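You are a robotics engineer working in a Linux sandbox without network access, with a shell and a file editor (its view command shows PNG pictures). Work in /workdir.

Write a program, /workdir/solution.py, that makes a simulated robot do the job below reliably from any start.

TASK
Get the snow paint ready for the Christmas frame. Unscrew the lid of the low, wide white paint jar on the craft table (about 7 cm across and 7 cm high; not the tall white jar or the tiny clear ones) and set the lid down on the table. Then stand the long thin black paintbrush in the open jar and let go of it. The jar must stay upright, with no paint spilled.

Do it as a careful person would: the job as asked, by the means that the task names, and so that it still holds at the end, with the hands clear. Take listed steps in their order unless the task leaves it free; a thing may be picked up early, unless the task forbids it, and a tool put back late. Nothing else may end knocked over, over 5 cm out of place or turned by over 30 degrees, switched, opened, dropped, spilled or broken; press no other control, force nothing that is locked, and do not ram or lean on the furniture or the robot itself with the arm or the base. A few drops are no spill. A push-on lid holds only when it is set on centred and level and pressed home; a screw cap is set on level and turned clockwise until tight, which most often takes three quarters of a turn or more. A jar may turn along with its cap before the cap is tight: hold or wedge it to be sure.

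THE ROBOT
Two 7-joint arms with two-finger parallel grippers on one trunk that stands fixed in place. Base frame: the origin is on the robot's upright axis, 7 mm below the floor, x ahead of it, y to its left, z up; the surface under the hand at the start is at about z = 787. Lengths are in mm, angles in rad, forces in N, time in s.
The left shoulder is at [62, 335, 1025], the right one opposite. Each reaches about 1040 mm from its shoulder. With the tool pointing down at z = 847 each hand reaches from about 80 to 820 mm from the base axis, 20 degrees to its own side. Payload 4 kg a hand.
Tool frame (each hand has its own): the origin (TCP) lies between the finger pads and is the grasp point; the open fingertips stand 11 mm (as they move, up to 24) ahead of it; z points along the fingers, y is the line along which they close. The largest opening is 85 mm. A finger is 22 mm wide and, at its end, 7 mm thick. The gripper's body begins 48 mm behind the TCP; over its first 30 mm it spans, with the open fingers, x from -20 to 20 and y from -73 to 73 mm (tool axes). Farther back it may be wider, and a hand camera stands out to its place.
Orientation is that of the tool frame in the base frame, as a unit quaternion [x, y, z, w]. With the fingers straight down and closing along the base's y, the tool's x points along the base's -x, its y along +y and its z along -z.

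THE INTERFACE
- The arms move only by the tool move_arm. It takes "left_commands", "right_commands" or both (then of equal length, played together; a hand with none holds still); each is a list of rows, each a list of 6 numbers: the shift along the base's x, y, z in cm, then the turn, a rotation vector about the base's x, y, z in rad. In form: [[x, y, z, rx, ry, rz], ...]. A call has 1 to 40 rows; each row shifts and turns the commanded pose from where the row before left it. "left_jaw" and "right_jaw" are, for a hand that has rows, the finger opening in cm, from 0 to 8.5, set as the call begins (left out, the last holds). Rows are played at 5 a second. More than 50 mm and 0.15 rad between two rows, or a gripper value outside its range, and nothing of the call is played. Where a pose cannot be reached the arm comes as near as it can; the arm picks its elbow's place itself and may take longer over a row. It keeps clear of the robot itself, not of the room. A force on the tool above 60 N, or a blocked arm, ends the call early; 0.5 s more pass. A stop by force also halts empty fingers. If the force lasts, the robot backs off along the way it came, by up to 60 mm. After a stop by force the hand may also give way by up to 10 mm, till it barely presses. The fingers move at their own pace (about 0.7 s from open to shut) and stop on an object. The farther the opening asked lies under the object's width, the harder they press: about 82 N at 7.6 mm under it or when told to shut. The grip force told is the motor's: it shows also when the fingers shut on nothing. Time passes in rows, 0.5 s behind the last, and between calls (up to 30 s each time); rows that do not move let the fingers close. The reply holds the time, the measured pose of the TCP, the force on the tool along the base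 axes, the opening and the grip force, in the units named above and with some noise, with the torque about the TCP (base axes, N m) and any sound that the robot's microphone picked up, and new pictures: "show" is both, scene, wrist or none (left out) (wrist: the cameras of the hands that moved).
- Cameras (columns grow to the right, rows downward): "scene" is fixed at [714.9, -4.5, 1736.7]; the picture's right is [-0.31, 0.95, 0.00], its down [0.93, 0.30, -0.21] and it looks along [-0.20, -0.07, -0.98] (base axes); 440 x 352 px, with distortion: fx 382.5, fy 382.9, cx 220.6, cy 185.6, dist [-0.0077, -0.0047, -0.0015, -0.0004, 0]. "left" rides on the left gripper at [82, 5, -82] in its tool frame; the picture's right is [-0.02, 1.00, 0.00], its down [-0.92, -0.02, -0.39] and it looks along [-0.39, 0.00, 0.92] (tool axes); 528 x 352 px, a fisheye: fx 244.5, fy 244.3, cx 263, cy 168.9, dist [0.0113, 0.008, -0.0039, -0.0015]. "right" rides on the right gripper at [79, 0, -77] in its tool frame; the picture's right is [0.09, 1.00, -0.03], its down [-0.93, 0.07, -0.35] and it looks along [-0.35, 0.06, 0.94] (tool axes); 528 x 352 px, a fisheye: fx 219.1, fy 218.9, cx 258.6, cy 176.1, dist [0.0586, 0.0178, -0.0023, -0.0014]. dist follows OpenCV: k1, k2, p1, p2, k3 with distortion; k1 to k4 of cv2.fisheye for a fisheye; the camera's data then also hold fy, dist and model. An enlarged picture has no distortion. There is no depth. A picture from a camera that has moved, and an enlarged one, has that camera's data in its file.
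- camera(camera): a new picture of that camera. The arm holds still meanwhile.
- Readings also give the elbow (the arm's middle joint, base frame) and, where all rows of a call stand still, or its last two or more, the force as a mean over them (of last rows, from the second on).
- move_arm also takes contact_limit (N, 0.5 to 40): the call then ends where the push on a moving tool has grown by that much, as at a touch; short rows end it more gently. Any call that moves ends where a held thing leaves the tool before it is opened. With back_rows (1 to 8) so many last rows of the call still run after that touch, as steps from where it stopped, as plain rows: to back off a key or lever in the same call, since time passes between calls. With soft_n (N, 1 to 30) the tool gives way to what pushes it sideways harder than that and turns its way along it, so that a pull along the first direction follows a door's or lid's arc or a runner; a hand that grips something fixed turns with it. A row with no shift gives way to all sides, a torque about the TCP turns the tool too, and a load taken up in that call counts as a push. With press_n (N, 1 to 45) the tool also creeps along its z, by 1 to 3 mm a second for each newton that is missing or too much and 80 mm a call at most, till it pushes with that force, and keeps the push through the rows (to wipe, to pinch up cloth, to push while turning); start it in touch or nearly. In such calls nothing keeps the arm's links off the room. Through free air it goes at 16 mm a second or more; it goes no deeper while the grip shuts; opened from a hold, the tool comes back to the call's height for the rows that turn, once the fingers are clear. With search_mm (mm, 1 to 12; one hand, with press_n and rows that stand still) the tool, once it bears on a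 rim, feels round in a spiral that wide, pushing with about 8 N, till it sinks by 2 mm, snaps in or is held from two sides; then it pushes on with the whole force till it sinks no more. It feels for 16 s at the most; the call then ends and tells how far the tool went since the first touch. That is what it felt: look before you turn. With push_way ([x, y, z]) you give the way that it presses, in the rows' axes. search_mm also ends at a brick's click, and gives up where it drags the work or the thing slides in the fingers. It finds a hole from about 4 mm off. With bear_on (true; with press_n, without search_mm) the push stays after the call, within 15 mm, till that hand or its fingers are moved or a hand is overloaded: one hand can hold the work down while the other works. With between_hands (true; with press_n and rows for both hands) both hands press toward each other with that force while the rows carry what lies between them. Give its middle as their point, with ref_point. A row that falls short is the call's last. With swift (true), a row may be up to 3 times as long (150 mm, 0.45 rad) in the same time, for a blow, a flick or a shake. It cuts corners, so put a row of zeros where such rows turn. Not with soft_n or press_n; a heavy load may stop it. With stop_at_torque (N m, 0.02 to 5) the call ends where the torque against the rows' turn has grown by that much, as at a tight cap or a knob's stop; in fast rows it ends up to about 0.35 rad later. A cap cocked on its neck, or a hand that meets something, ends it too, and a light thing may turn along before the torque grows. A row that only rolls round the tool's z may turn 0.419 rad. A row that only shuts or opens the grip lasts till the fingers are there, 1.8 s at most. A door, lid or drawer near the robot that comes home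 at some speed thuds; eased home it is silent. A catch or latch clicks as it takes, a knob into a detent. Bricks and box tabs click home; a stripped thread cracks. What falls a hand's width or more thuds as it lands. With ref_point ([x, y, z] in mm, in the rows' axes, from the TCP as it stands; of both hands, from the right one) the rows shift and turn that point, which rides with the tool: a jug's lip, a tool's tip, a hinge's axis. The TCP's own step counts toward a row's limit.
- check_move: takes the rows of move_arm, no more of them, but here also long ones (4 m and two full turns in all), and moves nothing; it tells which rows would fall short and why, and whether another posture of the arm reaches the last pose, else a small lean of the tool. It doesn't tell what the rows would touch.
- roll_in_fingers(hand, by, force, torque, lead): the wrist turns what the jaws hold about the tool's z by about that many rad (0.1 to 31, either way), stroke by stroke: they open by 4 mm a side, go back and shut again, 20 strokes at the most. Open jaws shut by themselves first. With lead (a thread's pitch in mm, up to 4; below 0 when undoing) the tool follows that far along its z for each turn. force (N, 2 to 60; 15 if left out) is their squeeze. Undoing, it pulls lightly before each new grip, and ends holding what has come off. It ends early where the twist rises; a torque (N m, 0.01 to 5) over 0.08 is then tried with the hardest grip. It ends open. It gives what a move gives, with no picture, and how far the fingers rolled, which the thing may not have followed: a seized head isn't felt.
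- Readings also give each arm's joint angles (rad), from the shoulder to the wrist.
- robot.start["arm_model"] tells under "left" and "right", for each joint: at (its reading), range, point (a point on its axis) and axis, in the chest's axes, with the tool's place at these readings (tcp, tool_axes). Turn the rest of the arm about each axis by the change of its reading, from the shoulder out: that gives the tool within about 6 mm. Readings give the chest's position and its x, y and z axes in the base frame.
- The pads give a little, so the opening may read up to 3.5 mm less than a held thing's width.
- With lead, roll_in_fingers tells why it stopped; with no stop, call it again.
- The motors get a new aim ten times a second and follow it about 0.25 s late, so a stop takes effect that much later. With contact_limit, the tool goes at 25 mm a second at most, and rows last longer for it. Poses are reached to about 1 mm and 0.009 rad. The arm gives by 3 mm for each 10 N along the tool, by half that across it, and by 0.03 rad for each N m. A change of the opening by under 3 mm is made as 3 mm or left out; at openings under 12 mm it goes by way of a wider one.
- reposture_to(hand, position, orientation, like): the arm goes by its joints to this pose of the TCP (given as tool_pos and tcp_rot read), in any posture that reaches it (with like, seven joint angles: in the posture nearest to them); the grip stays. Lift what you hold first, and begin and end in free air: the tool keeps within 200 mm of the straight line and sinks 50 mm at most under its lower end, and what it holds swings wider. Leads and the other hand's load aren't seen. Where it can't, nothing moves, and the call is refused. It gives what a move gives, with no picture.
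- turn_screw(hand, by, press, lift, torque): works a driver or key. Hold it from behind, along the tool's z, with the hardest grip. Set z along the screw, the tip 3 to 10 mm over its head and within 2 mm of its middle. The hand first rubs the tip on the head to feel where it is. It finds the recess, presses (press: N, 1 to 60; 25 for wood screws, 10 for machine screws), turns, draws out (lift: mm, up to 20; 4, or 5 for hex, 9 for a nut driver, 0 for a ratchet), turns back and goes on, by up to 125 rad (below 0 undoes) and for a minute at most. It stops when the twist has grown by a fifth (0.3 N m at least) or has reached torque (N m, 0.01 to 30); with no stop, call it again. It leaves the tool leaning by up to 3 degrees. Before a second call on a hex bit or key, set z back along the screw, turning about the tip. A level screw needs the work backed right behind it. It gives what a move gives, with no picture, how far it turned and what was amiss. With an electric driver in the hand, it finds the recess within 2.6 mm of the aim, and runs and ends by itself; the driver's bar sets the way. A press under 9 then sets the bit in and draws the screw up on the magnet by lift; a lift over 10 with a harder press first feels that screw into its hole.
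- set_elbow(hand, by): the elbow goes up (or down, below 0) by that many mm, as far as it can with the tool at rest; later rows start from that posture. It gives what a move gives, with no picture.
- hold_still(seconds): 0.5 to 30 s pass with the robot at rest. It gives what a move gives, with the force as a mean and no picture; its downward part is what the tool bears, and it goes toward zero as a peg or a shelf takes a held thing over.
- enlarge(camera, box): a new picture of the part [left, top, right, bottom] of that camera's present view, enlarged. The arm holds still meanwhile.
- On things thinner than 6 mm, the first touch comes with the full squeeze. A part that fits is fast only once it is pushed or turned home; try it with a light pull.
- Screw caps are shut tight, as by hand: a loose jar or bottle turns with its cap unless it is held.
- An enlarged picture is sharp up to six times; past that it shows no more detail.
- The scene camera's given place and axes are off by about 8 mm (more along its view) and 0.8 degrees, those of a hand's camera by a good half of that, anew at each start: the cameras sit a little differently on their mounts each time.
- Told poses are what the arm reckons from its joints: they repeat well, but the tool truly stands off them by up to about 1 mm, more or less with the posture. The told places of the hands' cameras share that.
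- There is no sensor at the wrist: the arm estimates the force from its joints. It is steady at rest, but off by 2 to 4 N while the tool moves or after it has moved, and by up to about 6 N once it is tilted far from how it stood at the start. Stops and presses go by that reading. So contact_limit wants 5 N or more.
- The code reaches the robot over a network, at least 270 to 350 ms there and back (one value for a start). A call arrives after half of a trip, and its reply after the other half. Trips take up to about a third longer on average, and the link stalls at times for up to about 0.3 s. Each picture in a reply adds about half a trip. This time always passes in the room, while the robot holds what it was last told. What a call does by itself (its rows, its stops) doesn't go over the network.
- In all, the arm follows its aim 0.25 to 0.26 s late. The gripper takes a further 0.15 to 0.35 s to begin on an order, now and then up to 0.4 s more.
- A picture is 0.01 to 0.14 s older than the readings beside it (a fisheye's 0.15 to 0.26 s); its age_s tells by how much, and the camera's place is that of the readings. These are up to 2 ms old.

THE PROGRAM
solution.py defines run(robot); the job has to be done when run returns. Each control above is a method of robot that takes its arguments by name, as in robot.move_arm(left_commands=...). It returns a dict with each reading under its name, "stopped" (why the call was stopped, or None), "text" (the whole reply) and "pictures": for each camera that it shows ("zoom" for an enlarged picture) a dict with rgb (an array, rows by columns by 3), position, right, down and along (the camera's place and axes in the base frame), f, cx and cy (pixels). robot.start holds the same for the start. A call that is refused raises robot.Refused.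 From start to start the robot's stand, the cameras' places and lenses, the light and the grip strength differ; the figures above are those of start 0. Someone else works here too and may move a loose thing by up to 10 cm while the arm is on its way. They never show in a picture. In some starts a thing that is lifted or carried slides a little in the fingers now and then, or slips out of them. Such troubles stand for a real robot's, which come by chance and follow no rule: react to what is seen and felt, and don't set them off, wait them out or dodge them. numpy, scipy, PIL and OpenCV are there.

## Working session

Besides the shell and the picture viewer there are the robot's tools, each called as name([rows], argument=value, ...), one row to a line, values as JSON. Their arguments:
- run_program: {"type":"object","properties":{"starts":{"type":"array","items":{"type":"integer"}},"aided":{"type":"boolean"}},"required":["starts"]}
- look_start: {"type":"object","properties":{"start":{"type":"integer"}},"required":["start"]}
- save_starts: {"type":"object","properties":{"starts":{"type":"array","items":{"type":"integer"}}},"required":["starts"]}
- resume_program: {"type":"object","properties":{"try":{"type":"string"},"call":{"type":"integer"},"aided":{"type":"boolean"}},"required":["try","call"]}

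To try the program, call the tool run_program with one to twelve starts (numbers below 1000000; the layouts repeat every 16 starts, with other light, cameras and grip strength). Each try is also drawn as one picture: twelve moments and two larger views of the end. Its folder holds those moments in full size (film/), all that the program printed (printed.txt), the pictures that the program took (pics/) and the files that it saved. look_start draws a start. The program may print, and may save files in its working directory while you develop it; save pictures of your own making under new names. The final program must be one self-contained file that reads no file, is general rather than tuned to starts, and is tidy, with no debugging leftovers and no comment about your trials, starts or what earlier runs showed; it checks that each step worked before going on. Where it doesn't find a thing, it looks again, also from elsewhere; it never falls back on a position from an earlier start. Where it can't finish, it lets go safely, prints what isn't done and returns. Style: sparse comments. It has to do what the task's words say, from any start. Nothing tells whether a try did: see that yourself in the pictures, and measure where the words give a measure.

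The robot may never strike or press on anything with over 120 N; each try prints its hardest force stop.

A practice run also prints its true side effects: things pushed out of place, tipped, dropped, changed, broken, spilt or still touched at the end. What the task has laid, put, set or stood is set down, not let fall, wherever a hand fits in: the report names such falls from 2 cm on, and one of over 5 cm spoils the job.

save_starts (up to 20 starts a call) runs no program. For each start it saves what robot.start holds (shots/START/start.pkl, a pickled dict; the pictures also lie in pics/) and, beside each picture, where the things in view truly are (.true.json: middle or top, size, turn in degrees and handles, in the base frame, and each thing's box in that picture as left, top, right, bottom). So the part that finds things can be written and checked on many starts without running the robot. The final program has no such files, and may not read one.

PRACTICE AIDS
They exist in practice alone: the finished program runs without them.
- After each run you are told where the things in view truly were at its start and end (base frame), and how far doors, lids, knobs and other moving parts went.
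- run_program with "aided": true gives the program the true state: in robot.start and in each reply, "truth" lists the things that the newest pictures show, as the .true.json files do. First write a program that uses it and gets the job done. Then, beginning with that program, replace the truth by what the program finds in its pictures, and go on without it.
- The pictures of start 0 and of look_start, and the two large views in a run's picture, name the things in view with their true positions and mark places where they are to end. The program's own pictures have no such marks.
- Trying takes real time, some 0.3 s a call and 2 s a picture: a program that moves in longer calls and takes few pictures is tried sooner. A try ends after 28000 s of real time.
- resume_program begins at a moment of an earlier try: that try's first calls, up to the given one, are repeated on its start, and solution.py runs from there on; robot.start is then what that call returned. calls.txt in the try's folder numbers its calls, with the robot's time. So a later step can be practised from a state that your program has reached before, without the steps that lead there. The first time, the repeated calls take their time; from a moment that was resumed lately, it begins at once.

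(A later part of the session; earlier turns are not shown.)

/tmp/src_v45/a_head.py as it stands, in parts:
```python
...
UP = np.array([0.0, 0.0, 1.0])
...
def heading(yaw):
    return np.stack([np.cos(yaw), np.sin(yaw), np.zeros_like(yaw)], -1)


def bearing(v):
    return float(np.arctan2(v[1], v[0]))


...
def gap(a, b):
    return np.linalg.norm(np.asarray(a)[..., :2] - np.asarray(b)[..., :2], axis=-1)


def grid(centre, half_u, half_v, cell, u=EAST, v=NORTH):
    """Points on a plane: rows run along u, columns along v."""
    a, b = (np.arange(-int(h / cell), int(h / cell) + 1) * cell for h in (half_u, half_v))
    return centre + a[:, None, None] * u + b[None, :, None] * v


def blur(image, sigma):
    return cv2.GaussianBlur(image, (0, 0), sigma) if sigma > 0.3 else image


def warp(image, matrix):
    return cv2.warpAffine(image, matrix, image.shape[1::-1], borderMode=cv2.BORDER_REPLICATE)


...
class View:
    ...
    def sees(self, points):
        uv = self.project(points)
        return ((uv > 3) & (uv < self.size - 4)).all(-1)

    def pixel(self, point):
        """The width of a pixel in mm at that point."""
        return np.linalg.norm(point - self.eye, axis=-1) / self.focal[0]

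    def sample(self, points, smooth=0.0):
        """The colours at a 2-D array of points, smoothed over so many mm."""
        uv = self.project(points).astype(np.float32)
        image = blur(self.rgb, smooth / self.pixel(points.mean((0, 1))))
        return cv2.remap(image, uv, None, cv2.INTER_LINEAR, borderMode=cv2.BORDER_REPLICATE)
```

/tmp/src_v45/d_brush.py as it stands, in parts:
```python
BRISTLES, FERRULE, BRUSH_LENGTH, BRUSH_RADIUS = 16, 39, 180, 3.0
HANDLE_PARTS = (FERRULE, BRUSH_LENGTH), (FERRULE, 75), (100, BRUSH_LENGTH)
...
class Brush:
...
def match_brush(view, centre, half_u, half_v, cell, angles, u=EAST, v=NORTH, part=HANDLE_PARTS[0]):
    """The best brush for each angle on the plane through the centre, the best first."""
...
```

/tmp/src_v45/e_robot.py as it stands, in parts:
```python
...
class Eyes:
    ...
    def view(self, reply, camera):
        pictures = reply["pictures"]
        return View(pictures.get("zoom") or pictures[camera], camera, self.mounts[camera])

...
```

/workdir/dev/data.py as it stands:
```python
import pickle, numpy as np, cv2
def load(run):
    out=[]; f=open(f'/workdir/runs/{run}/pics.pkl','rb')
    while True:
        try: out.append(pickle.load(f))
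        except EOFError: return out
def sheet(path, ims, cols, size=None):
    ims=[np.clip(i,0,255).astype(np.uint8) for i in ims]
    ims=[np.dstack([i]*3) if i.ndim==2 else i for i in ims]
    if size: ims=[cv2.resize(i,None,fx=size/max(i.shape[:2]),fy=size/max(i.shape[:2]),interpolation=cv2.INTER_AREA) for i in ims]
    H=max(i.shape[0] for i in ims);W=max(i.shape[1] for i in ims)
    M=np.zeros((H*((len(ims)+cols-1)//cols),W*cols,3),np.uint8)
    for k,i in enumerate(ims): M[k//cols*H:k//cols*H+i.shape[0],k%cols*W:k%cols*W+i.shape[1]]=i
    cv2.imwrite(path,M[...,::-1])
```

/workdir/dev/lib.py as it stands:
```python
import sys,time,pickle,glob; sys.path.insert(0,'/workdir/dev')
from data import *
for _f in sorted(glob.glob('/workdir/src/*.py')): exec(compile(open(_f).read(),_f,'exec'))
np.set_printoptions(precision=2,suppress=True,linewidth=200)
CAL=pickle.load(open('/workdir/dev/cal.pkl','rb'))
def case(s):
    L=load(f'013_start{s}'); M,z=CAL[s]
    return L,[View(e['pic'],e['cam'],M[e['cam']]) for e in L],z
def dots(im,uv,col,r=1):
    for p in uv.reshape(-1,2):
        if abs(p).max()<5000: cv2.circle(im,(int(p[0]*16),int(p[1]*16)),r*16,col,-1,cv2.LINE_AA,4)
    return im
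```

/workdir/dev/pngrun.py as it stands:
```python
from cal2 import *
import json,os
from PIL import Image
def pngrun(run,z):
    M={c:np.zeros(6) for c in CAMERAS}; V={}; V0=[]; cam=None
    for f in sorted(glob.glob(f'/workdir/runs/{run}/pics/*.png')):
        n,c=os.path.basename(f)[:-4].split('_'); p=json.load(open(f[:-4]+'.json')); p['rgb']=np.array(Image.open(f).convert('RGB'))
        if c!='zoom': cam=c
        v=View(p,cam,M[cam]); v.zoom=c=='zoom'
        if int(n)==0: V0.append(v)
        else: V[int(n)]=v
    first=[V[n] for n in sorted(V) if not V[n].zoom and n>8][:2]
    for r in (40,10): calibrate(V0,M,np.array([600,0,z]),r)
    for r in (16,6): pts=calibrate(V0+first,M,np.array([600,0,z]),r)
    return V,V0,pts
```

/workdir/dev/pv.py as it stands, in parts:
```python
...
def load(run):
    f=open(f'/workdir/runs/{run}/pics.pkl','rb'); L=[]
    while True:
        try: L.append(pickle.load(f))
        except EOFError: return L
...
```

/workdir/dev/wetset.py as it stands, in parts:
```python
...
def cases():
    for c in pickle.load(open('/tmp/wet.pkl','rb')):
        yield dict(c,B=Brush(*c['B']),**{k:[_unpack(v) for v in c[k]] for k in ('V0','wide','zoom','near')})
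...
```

View /workdir/v/a.png

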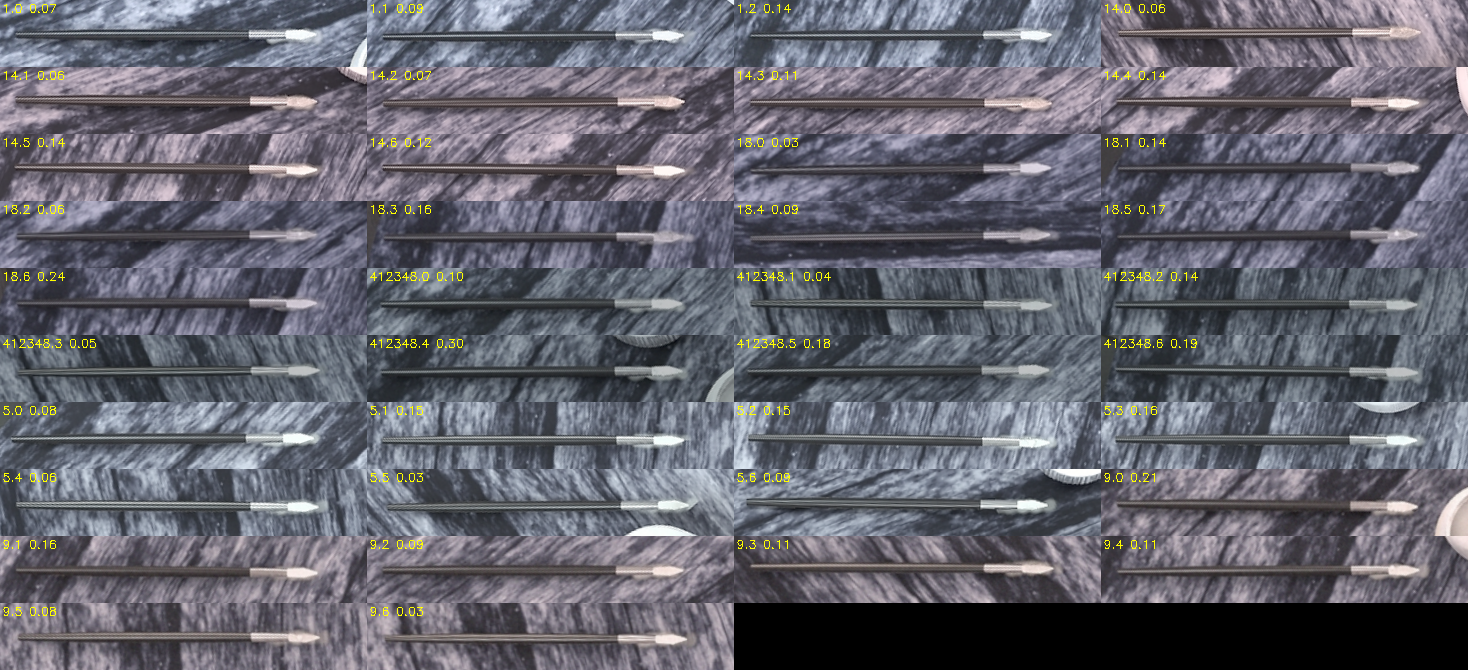

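```bash
cd /workdir && cat > dev/wfeat.py <<'E'
from wetset import *
import lib
def feats(light, warmth, seen, cell, part, full=True):
    def mean(image, begin, end, aside=0):
        shift = np.float32([[1, 0, aside / cell], [0, 1, (begin + end) / 2 / cell]])
        return warp(cv2.blur(image, (1, int((end - begin) / cell) | 1)), shift)
    def deviation(begin, end): return np.sqrt(np.abs(mean(light ** 2, begin, end) - mean(light, begin, end) ** 2))
    def beside(image, pick, aside): return pick(mean(image, -2, 2, -aside), mean(image, -2, 2, aside))
    light, warmth = (cv2.blur(image, (int(3 / cell) | 1, 1)) for image in (light, warmth))
    shaft = part[0] + 4, min(part[1], BRUSH_LENGTH - 30)
    F={}
    uneven = F['uneven'] = deviation(*shaft)
    line=np.clip(beside(light, np.minimum, 5.5) - light, -0.3, 0.5)
    F['dark'] = mean(line, *part)
    F['ratio'] = np.log((beside(uneven, np.minimum, 6) + 0.05) / (uneven + 0.05))
    shine, tint = mean(light, BRISTLES, FERRULE), mean(warmth, BRISTLES, FERRULE)
    F['step'] = shine - mean(light, FERRULE, FERRULE + 23); F['tintd']=np.abs(tint - mean(warmth, *shaft))
    tw,tl=mean(warmth,3,BRISTLES),mean(light,3,BRISTLES)
    F['warm']=tw-np.max([beside(tw,np.maximum,7),mean(warmth,-12,-3),tint],0)
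    F['p11']=tl-beside(tl,np.maximum,11)
    F['fdev']=deviation(BRISTLES + 4, FERRULE - 4); F['seen']=mean(seen, 0, shaft[1])
    if full:
        F['p7']=tl-beside(tl,np.maximum,7); F['p9']=tl-beside(tl,np.maximum,9); F['pbey']=tl-mean(light,-12,-3); F['pbey2']=tl-mean(light,-16,-8)
        F['sb']=shine-beside(shine,np.maximum,7); F['hs']=tl-shine; F['hh']=tl-mean(light,*shaft); F['htint']=np.abs(tw-tint)
        F['sharp']=mean(light,FERRULE-6,FERRULE-1)-mean(light,FERRULE+1,FERRULE+6)
        F['end']=mean(light,183,190)-mean(light,168,177)
        F['fdev2']=deviation(BRISTLES + 7, FERRULE - 3); F['hdev']=deviation(5,16)
        F['rear']=np.abs(mean(light,150,175)-mean(light,*shaft)); F['uneven2']=deviation(43,175)
    return F
def lenient(*a):
    F=feats(*a,full=False)
    return np.tanh(np.maximum([(3*F['dark']+F['ratio'])*.6,F['step']-2*F['tintd'],np.maximum(2.5*F['warm'],1.5*F['p11'])],.02)).prod(0)*np.exp(-(F['uneven']/.35)**2-(F['fdev']/.3)**2)*F['seen']**4
def at(view,b,cell,part=HANDLE_PARTS[0],slop=0,turn=0,score=lenient):
    best=None
    for a in np.linspace(-turn,turn,9 if turn else 1):
        way=heading(bearing(b.way)+a); pts=grid(b.at(90),115,22,cell,way,np.cross(UP,way))
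        red, green, blue = cv2.split(np.log(view.sample(pts, cell / 2) + 10)); A=((red+green+blue)/3,red-blue,view.sees(pts).astype(np.float32),cell,part)
        s=score(*A); d=gap(pts,b.at(90)+90*way); s=np.where(d<=max(slop,d.min()),s,-1); k=np.unravel_index(s.argmax(),s.shape)
        if best is None or s[k]>best[0]: best=s[k],A,k,Brush(pts[k],way)
    return dict({n:float(f[best[2]]) for n,f in feats(*best[1]).items()},s=float(best[0]),px=float(view.pixel(b.tip)),tip=best[3].tip,way=best[3].way)
def nms(L,B,n):
    out=[]
    for b in L:
        if not (gap(b.tip,B.tip)<12 and b.way@B.way>.99) and all(gap(b.tip,o.tip)>15 or b.way@o.way<.98 for o in out): out.append(b)
    return out[:n]
if __name__=='__main__':
    cv2.setNumThreads(1); lib.brush_likeness=lenient; R=[]; ANG=np.radians(np.arange(0,360,1.5))
    for i,c in enumerate(cases()):
        if i%2!=int(sys.argv[1]): continue
        B=c['B']; k=int(c['name'].split('.')[-1]) if '.' in c['name'] else 0
        for kind,cell in (('wide',1.6),('zoom',.5),('near',.5)):
            for j,v in enumerate(c[kind]):
                tag=dict(name=c['name'],kind=kind,j=j)
                R.append(dict(at(v,B,cell,slop=6,turn=.025),y=1,**tag))
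                if kind=='wide':
                    if k not in (0,3) or j in (3,4): continue
                    N=match_brush(v,np.array([680,0,c['z']+3]),400,400,1.6,ANG)
                elif kind=='zoom':
                    if k%2: continue
                    N=match_brush(v,B.at(90),140,140,1.0,ANG)
                else: N=match_brush(v,B.at(90),130,80,1.0,np.linspace(-.6,.6,61),B.way,np.cross(UP,B.way))
                R+=[dict(at(v,b,cell,slop=0 if kind=='wide' else 3,turn=0 if kind=='wide' else .02),y=0,**tag) for b in nms(N,B,12 if kind=='wide' else 5)]
    pickle.dump(R,open(f'/tmp/wf{sys.argv[1]}.pkl','wb'))
E
cd dev && export OMP_NUM_THREADS=1 && (python3 wfeat.py 0 & python3 wfeat.py 1; wait) && cat > t_w5.py <<'E'
import pickle,numpy as np
R=sum((pickle.load(open(f'/tmp/wf{i}.pkl','rb')) for i in (0,1)),[])
K=[k for k in R[0] if k not in ('tip','way','name','kind','j','y')]
print(' '*14+' '.join(f'{k:>6}' for k in K))
for kind,js in (('wide',(0,)),('wide',(2,)),('zoom',(0,)),('zoom',(1,)),('zoom',(2,)),('near',(0,)),('near',(1,)),('near',(2,))):
    for y in (1,0):
        S=[r for r in R if r['kind']==kind and r['j'] in js and r['y']==y]
        if not y: S=sorted(S,key=lambda r:-r['s'])[:len(S)//4]
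        print(kind,js[0],y,f'{len(S):4}',' '.join(f'{np.median([r[k] for r in S]):6.2f}' for k in K))
E
python3 t_w5.py
```

```text
              uneven   dark  ratio   step  tintd   warm    p11   fdev   seen     p7     p9   pbey  pbey2     sb     hs     hh  htint  sharp    end  fdev2   hdev   rear uneven2      s     px
wide 0 1   39   0.05   0.08   1.05   0.76   0.06   0.02   0.61   0.04   1.00   0.58   0.60   0.47   0.58   0.54   0.21   1.03   0.02   0.68   0.25   0.04   0.03   0.05   0.06   0.24   2.69
wide 0 0   36   0.10   0.07   0.60   0.65   0.04   0.01   0.47   0.09   1.00   0.32   0.39   0.14   0.21  -0.09   0.24   0.91   0.03   0.38   0.08   0.11   0.07   0.22   0.14   0.10   2.84
wide 2 1   39   0.05   0.06   0.97   0.71   0.06   0.01   0.43   0.03   1.00   0.36   0.42   0.46   0.51   0.36   0.17   0.91   0.01   0.63   0.35   0.03   0.03   0.08   0.07   0.18   1.82
wide 2 0   36   0.08   0.00   0.70   0.67   0.04  -0.00   0.43   0.08   1.00   0.19   0.35   0.16   0.24  -0.10   0.14   0.87   0.01   0.43   0.03   0.11   0.05   0.18   0.14   0.10   1.58
zoom 0 1   38   0.03   0.15   1.37   0.88   0.04   0.01   0.69   0.02   1.00   0.73   0.72   0.69   0.75   0.55   0.34   1.24   0.02   0.87   0.43   0.02   0.02   0.03   0.04   0.36   0.70
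zoom 0 0   27   0.11   0.03   0.67   0.63   0.01   0.01   0.42   0.11   1.00   0.17   0.32   0.16   0.12   0.02   0.16   0.83   0.02   0.39   0.33   0.13   0.09   0.25   0.18   0.09   0.72
zoom 1 1   38   0.07   0.28   0.48   1.02   0.03   0.02   0.55   0.03   1.00   0.41   0.48   0.59   0.64  -0.08   0.49   1.65   0.02   0.87   0.74   0.02   0.02   0.07   0.12   0.31   0.59
zoom 1 0   27   0.09   0.10   0.64   0.65   0.05  -0.02   0.39   0.10   1.00   0.15   0.27   0.12   0.11  -0.06   0.10   1.07   0.02   0.41   0.09   0.10   0.06   0.21   0.16   0.07   0.55
zoom 2 1   38   0.03   0.08   1.21   0.84   0.03   0.02   0.45   0.02   1.00   0.48   0.47   0.50   0.59   0.38   0.23   1.14   0.02   0.77   0.48   0.02   0.03   0.08   0.05   0.25   0.70
zoom 2 0   27   0.13   0.03   0.65   0.71   0.02   0.00   0.42   0.11   1.00   0.13   0.32   0.18   0.09   0.08   0.18   0.89   0.02   0.42   0.29   0.12   0.08   0.28   0.20   0.10   0.79
near 0 1   33   0.06  -0.04   1.12   0.82   0.02   0.01   0.61   0.02   1.00   0.60   0.61   0.69   0.69   0.52   0.22   1.10   0.01   0.79   0.34   0.02   0.03   0.12   0.10   0.22   0.72
near 0 0   41   0.14   0.01   0.44   0.67   0.03  -0.01   0.33   0.09   1.00   0.14   0.22   0.15   0.09   0.01   0.09   0.81   0.01   0.44   0.07   0.08   0.07   0.18   0.16   0.04   0.68
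near 1 1   33   0.06  -0.01   0.98   0.75   0.01  -0.00   0.49   0.04   1.00   0.52   0.53   0.58   0.58   0.47   0.21   1.08   0.01   0.71   0.24   0.03   0.03   0.08   0.10   0.19   0.88
near 1 0   41   0.15   0.00   0.43   0.64   0.02  -0.00   0.38   0.08   1.00   0.22   0.29   0.17   0.10   0.03   0.15   0.84   0.02   0.40   0.00   0.08   0.06   0.26   0.19   0.05   0.85
near 2 1   33   0.30   0.07   0.11   0.77   0.03  -0.00   0.44   0.05   0.96   0.43   0.43   0.42   0.44   0.31   0.22   1.38   0.01   0.54   0.01   0.07   0.04   0.18   0.29   0.01   0.67
near 2 0   41   0.16  -0.01   0.57   0.76   0.04  -0.03   0.45   0.10   1.00   0.31   0.40   0.37   0.39   0.16   0.06   0.97   0.04   0.47   0.00   0.11   0.10   0.21   0.21   0.04   0.67
```

```bash
cd /workdir/dev && cat > t_w6.py <<'E'
import pickle,numpy as np,sys
R=sum((pickle.load(open(f'/tmp/wf{i}.pkl','rb')) for i in (0,1)),[])
globals().update({k:np.array([r[k] for r in R]) for k in R[0]})
T=lambda x:np.tanh(np.maximum(x,.02))
def rep(nm,sc):
    out=nm.ljust(8)
    for kd,js in (('wide',(0,)),('wide',(2,)),('zoom',(0,)),('zoom',(1,)),('zoom',(2,)),('near',(0,1))):
        m=(kind==kd)&np.isin(j,js); t=sc[m&(y==1)]; f=np.sort(sc[m&(y==0)])[::-1]
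        out+=f" |{kd}{js[0]} "+'/'.join(f'{100*v:.0f}' for v in np.percentile(t,[5,20,50]))+' F '+'/'.join(f'{100*v:.0f}' for v in f[[0,3,10]])
    print(out)
H=T(3*dark+ratio); plain=np.exp(-(uneven/.35)**2-(fdev/.2)**2)*seen**4
rep('old',H*T(step-2*tintd)*T(np.maximum(2.5*warm,2*dark.clip(0)*np.min([p7,pbey,sb],0)))*plain)
for nm,p in (('p7',p7),('p9',p9)):
    P=np.minimum(p,pbey)
    rep(nm,H*T(step-2*tintd)*T(np.maximum(2.5*warm,P))*plain)
    rep(nm+'sh',H*T(sharp-2*tintd)*T(np.maximum(2.5*warm,P))*plain)
P=np.minimum(p9,pbey)
rep('f.12',H*T(sharp-2*tintd)*T(np.maximum(2.5*warm,1.5*P))*np.exp(-(uneven/.35)**2-(fdev/.12)**2)*seen**4)
rep('wetpl',H*T(step-2*tintd)*T(np.maximum(2.5*warm,2*P*np.exp(-((fdev+hdev)/.12)**2)))*plain)
rep('wetsh',H*T(step-2*tintd)*T(np.maximum(2.5*warm,2*P*sharp.clip(0)))*plain)
rep('wetsh2',H*T(step-2*tintd)*T(np.maximum(2.5*warm,2.5*P*(sharp-4*fdev).clip(0)))*plain)
rep('wetsh3',H*T(step-2*tintd)*T(np.maximum(2.5*warm,3*P.clip(0)*(sharp-3*fdev-3*hdev).clip(0)))*plain)
rep('both',H*T(sharp-2*tintd)*T(np.maximum(2.5*warm,2*P*np.exp(-((fdev+hdev)/.12)**2)))*plain)
rep('both2',H*T(sharp-2*tintd)*T(np.maximum(2.5*warm,2*(P-2*fdev-2*hdev)))*plain)
rep('both3',H*T(sharp-2*tintd)*T(np.maximum(2.5*warm,2*(P-4*hdev)))*plain)
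print({k:round(float(v),2) for k,v in [r for r in R if r['name']=='fail' and r['y']][0].items() if isinstance(v,float)})
print({k:round(float(v),2) for k,v in [r for r in R if r['name']=='fail' and r['y']][2].items() if isinstance(v,float)})
E
python3 t_w6.py
```

```text
old      |wide0 1/2/4 F 3/2/2 |wide2 1/1/2 F 7/3/2 |zoom0 2/3/7 F 6/1/1 |zoom1 1/1/4 F 4/1/1 |zoom2 1/1/4 F 5/2/1 |near0 0/1/1 F 5/4/2
p7       |wide0 6/14/20 F 8/7/6 |wide2 1/5/11 F 9/7/6 |zoom0 22/28/31 F 6/5/3 |zoom1 1/9/19 F 10/4/3 |zoom2 4/10/22 F 6/5/3 |near0 2/10/19 F 9/6/4
p7sh     |wide0 4/14/18 F 8/6/4 |wide2 0/4/8 F 6/4/3 |zoom0 20/26/32 F 4/3/2 |zoom1 1/9/17 F 10/2/1 |zoom2 2/8/18 F 5/3/2 |near0 2/8/17 F 7/4/3
p9       |wide0 6/14/21 F 9/8/6 |wide2 1/7/14 F 9/8/6 |zoom0 22/27/31 F 7/6/5 |zoom1 4/19/25 F 7/4/3 |zoom2 4/9/21 F 7/6/5 |near0 2/10/18 F 9/7/5
p9sh     |wide0 4/14/18 F 8/7/5 |wide2 0/5/11 F 6/5/4 |zoom0 20/25/31 F 4/4/3 |zoom1 1/17/23 F 7/3/2 |zoom2 2/8/17 F 6/4/3 |near0 2/7/17 F 7/5/3
f.12     |wide0 5/17/23 F 10/7/5 |wide2 0/7/15 F 8/6/5 |zoom0 25/35/40 F 4/3/3 |zoom1 1/23/31 F 6/3/2 |zoom2 3/11/24 F 6/4/3 |near0 2/9/23 F 8/5/4
wetpl    |wide0 4/15/26 F 8/7/4 |wide2 1/6/20 F 14/8/6 |zoom0 30/39/45 F 6/3/1 |zoom1 1/21/37 F 4/3/2 |zoom2 5/10/28 F 5/3/2 |near0 3/10/26 F 5/4/3
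wetsh    |wide0 6/20/26 F 9/8/6 |wide2 1/7/15 F 10/7/6 |zoom0 29/39/45 F 7/5/4 |zoom1 2/30/40 F 15/4/2 |zoom2 3/13/26 F 11/6/4 |near0 2/10/24 F 11/8/4
wetsh2   |wide0 4/18/26 F 8/7/4 |wide2 0/5/15 F 9/6/4 |zoom0 31/41/47 F 6/3/2 |zoom1 1/31/42 F 11/4/1 |zoom2 2/15/27 F 10/5/2 |near0 1/10/26 F 11/5/3
wetsh3   |wide0 2/18/28 F 9/8/4 |wide2 0/5/17 F 7/5/3 |zoom0 32/42/50 F 6/2/1 |zoom1 1/33/44 F 10/3/1 |zoom2 1/10/26 F 9/4/1 |near0 1/8/28 F 7/5/3
both     |wide0 3/13/24 F 9/8/3 |wide2 0/5/15 F 10/5/3 |zoom0 25/37/45 F 3/2/1 |zoom1 0/18/32 F 4/2/1 |zoom2 2/8/24 F 3/2/1 |near0 2/8/25 F 4/3/2
both2    |wide0 1/12/24 F 9/8/3 |wide2 0/2/13 F 9/4/2 |zoom0 27/36/45 F 3/1/1 |zoom1 0/17/30 F 2/1/0 |zoom2 2/6/22 F 3/1/1 |near0 1/9/25 F 4/3/2
both3    |wide0 1/11/24 F 11/8/3 |wide2 0/2/15 F 11/7/3 |zoom0 21/36/45 F 3/2/1 |zoom1 0/12/32 F 3/1/1 |zoom2 1/4/20 F 3/2/1 |near0 1/6/23 F 4/3/2
{'uneven': 0.04, 'dark': 0.08, 'ratio': 1.38, 'step': 0.58, 'tintd': 0.09, 'warm': 0.01, 'p11': 0.42, 'fdev': 0.04, 'seen': 1.0, 'p7': 0.28, 'p9': 0.41, 'pbey': 0.18, 'pbey2': 0.22, 'sb': 0.6, 'hs': 0.37, 'hh': 0.91, 'htint': 0.01, 'sharp': 0.52, 'end': -0.17, 'fdev2': 0.12, 'hdev': 0.09, 'rear': 0.09, 'uneven2': 0.06, 's': 0.15, 'px': 2.79}
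{'uneven': 0.07, 'dark': 0.04, 'ratio': 0.88, 'step': 0.63, 'tintd': 0.06, 'warm': 0.01, 'p11': 0.63, 'fdev': 0.02, 'seen': 1.0, 'p7': 0.28, 'p9': 0.46, 'pbey': 0.72, 'pbey2': 0.61, 'sb': 0.57, 'hs': 0.19, 'hh': 0.79, 'htint': 0.01, 'sharp': 0.53, 'end': 0.35, 'fdev2': 0.03, 'hdev': 0.01, 'rear': 0.04, 'uneven2': 0.07, 's': 0.18, 'px': 1.65}
```

```bash
cd /workdir && cat src/d_brush.py && cat dev/wetset.py && cat dev/t_w4.py
```

```text
BRISTLES, FERRULE, BRUSH_LENGTH, BRUSH_RADIUS = 16, 39, 180, 3.0
HANDLE_PARTS = (FERRULE, BRUSH_LENGTH), (FERRULE, 75), (100, BRUSH_LENGTH)


@dataclass
class Brush:
    tip: np.ndarray
    way: np.ndarray  # from the handle toward the tip
    score: float = 0.0

    def at(self, from_tip):
        return self.tip - from_tip * self.way

    def seen_from(self, position, axes):
        return Brush((self.tip - position) @ axes, self.way @ axes, self.score)


def brush_likeness(light, warmth, seen, cell, part):
    """For each cell, how well it fits the tip of a brush that points down the rows and shows that part."""
    def mean(image, begin, end, aside=0):
        shift = np.float32([[1, 0, aside / cell], [0, 1, (begin + end) / 2 / cell]])
        return warp(cv2.blur(image, (1, int((end - begin) / cell) | 1)), shift)

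    def deviation(begin, end):
        return np.sqrt(np.abs(mean(light ** 2, begin, end) - mean(light, begin, end) ** 2))

    def beside(image, pick, aside):
        return pick(mean(image, -2, 2, -aside), mean(image, -2, 2, aside))

    def stands_out(image, *rivals):
        tuft = mean(image, 3, BRISTLES)
        return tuft - np.max([beside(tuft, np.maximum, 7), mean(image, -12, -3), *rivals], 0)

    light, warmth = (cv2.blur(image, (int(3 / cell) | 1, 1)) for image in (light, warmth))
    shaft = part[0] + 4, min(part[1], BRUSH_LENGTH - 30)
    uneven = deviation(*shaft)
    dark = mean(np.clip(beside(light, np.minimum, 5.5) - light, -0.3, 0.5), *part)
    handle = 3 * dark + np.log((beside(uneven, np.minimum, 6) + 0.05) / (uneven + 0.05))
    shine, tint = mean(light, BRISTLES, FERRULE), mean(warmth, BRISTLES, FERRULE)
    ferrule = shine - mean(light, FERRULE, FERRULE + 23) - 2 * np.abs(tint - mean(warmth, *shaft))
    painted = 2 * dark.clip(0) * np.minimum(stands_out(light), shine - beside(shine, np.maximum, 7))
    bristles = np.maximum(2.5 * stands_out(warmth, tint), painted)
    plain = np.exp(-(uneven / 0.35) ** 2 - (deviation(BRISTLES + 4, FERRULE - 4) / 0.2) ** 2)
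    return np.tanh(np.maximum([handle, ferrule, bristles], 0.02)).prod(0) * plain * mean(seen, 0, shaft[1]) ** 4


def match_brush(view, centre, half_u, half_v, cell, angles, u=EAST, v=NORTH, part=HANDLE_PARTS[0]):
    """The best brush for each angle on the plane through the centre, the best first."""
    points = grid(centre, half_u, half_v, cell, u, v)
    red, green, blue = cv2.split(np.log(view.sample(points, cell / 2) + 10))
    layers = np.dstack([(red + green + blue) / 3, red - blue, view.sees(points)])
    middle = np.array(points.shape[:2]) // 2
    found = []
    for angle in angles:
        spin = cv2.getRotationMatrix2D(middle[::-1].tolist(), -np.degrees(angle), 1)
        likeness = brush_likeness(*cv2.split(warp(layers, spin)), cell, part)
        along, aside = (np.unravel_index(likeness.argmax(), likeness.shape) - middle) * cell
        way, side = np.cos(angle) * u + np.sin(angle) * v, np.cos(angle) * v - np.sin(angle) * u
        found.append(Brush(centre + along * way + aside * side, way, likeness.max()))
    return sorted(found, key=lambda brush: -brush.score)


def fit_brush(view, guess, normal, part):
    """The brush near a guess, on the plane with that normal."""
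    for half_u, half_v, cell, swing in ((130, 80, 1.0, 0.6), (105, 18, 0.5, 0.03)):
        guess = match_brush(view, guess.at(BRUSH_LENGTH / 2), half_u, half_v, cell, np.linspace(-swing, swing, 61),
                            guess.way, np.cross(normal, guess.way), part)[0]
    return guess


def brush_candidates(view, centre, reach):
    apart = []
    for brush in match_brush(view, centre + BRUSH_RADIUS * UP, reach, reach, 1.6, np.radians(np.arange(0, 360, 1.5))):
        if brush.score > 0.02 and all(gap(brush.tip, other.tip) > 30 for other in apart):
            apart.append(brush)
    return apart[:3]


def leaning_brush(side_view, top_view, jar):
    """The brush whose thin dark handle leans out over the open jar's rim."""
    yaws, leans = (a.reshape(-1, 1) for a in np.meshgrid(np.arange(0, 2 * np.pi, 0.03), np.arange(0.5, 1.4, 0.015)))
    outward = np.sin(leans)[..., None] * heading(yaws) + np.cos(leans)[..., None] * UP
    rim = jar.foot + jar.scale * (22.5 * heading(yaws) + 58 * UP)

    def contrast(view, begin, end):
        points = rim + outward * np.linspace(begin, end, 25)[:, None]
        aside = 6 * unit(np.cross(outward, points - view.eye))
        left, core, right = (np.log(view.sample(points + k * aside, 1.2).mean(-1) + 10) for k in (-1, 0, 1))
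        return np.median((np.minimum(left, right) - core) * view.sees(points), 1).clip(0.05)

    score = np.sqrt(contrast(side_view, 20, 95) * contrast(top_view, -18, 12))
    best = score.argmax()
    say('lean', np.degrees([yaws[best, 0], leans[best, 0]]), contrast(side_view, 20, 95)[best], contrast(top_view, -18, 12)[best])
    return Brush(rim[best, 0] - 65 * outward[best, 0], -outward[best, 0], score[best])
"""CASES: dicts with name, V0 (start views), z, B (true brush), wide [views], zoom [views], near [close views in the pick]."""
from pngrun import *
def _pack(v): return v.__dict__
def _unpack(d):
    v=View.__new__(View); v.__dict__.update(d); v.rgb=v.rgb.astype(np.float32); return v
if not os.path.exists('/tmp/wet.pkl'):
    out=[]
    def P(v): return dict(v.__dict__,rgb=v.rgb.astype(np.uint8))
    for r in sorted(glob.glob('/workdir/runs/049_*')):
        run=os.path.basename(r); L,V,t,z=calib(run); A=load(run)
        mounts={v.camera:v.mount for v in V.values()}; V0=[P(View(e['pic'],e['cam'],mounts[e['cam']])) for e in A[:3]]
        k=0; c=None
        for m in re.finditer(r'# (WETWIDE|WETSIGHT) Brush\(tip=array\((\[[^]]*\])\), way=array\((\[[^]]*\])',t):
            n=call_before(t,m.start()); B=(np.array(eval(m[2])),unit(np.array(eval(m[3]))))
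            if m[1]=='WETWIDE':
                if k%2==0: c=dict(name=f'{run[9:]}.{k//2}',V0=V0,z=z,B=B,wide=[],zoom=[],near=[]); out.append(c)
                k+=1; c['wide']+=[P(V[n-j]) for j in (2,1,0)]
            elif c: c['zoom' if len(c['zoom'])<4 else 'near'].append(P(V[n]))
    V,V0,pts=pngrun('046_start412348',772); z=pts[0,2]; y=np.radians(-42)
    V0=sorted(V0,key=lambda v:CAMERAS.index(v.camera))
    out.append(dict(name='fail',V0=[P(v) for v in V0],z=z,B=(np.array([488,-107,z+3])+90*heading(y),heading(y)),wide=[P(V[n]) for n in (123,124,125,153,154,155)],zoom=[],near=[]))
    pickle.dump(out,open('/tmp/wet.pkl','wb'))
def cases():
    for c in pickle.load(open('/tmp/wet.pkl','rb')):
        yield dict(c,B=Brush(*c['B']),**{k:[_unpack(v) for v in c[k]] for k in ('V0','wide','zoom','near')})
def right(b,B): return gap(b.tip,B.tip)<12 and b.way@B.way>.995
from wetset import *
ims=[]
for c in cases():
    B=c['B']
    f=[fit_brush(v,B,UP,HANDLE_PARTS[0]) for v in c['zoom']+c['near']]
    print(c['name'],' '.join(f"{b.score:.2f}{'' if right(b,B) else 'x'}" for b in f))
    if c['zoom']:
        im=c['zoom'][0].sample(grid(B.at(80),20,110,0.6,np.cross(UP,B.way),B.way)); im=(255*(im/255)**.8).astype(np.uint8).copy(); cv2.putText(im,f"{c['name']} {f[0].score:.2f}",(2,12),0,.4,(255,255,0)); ims.append(im)
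sheet('/workdir/v/a.png',ims,4)
```

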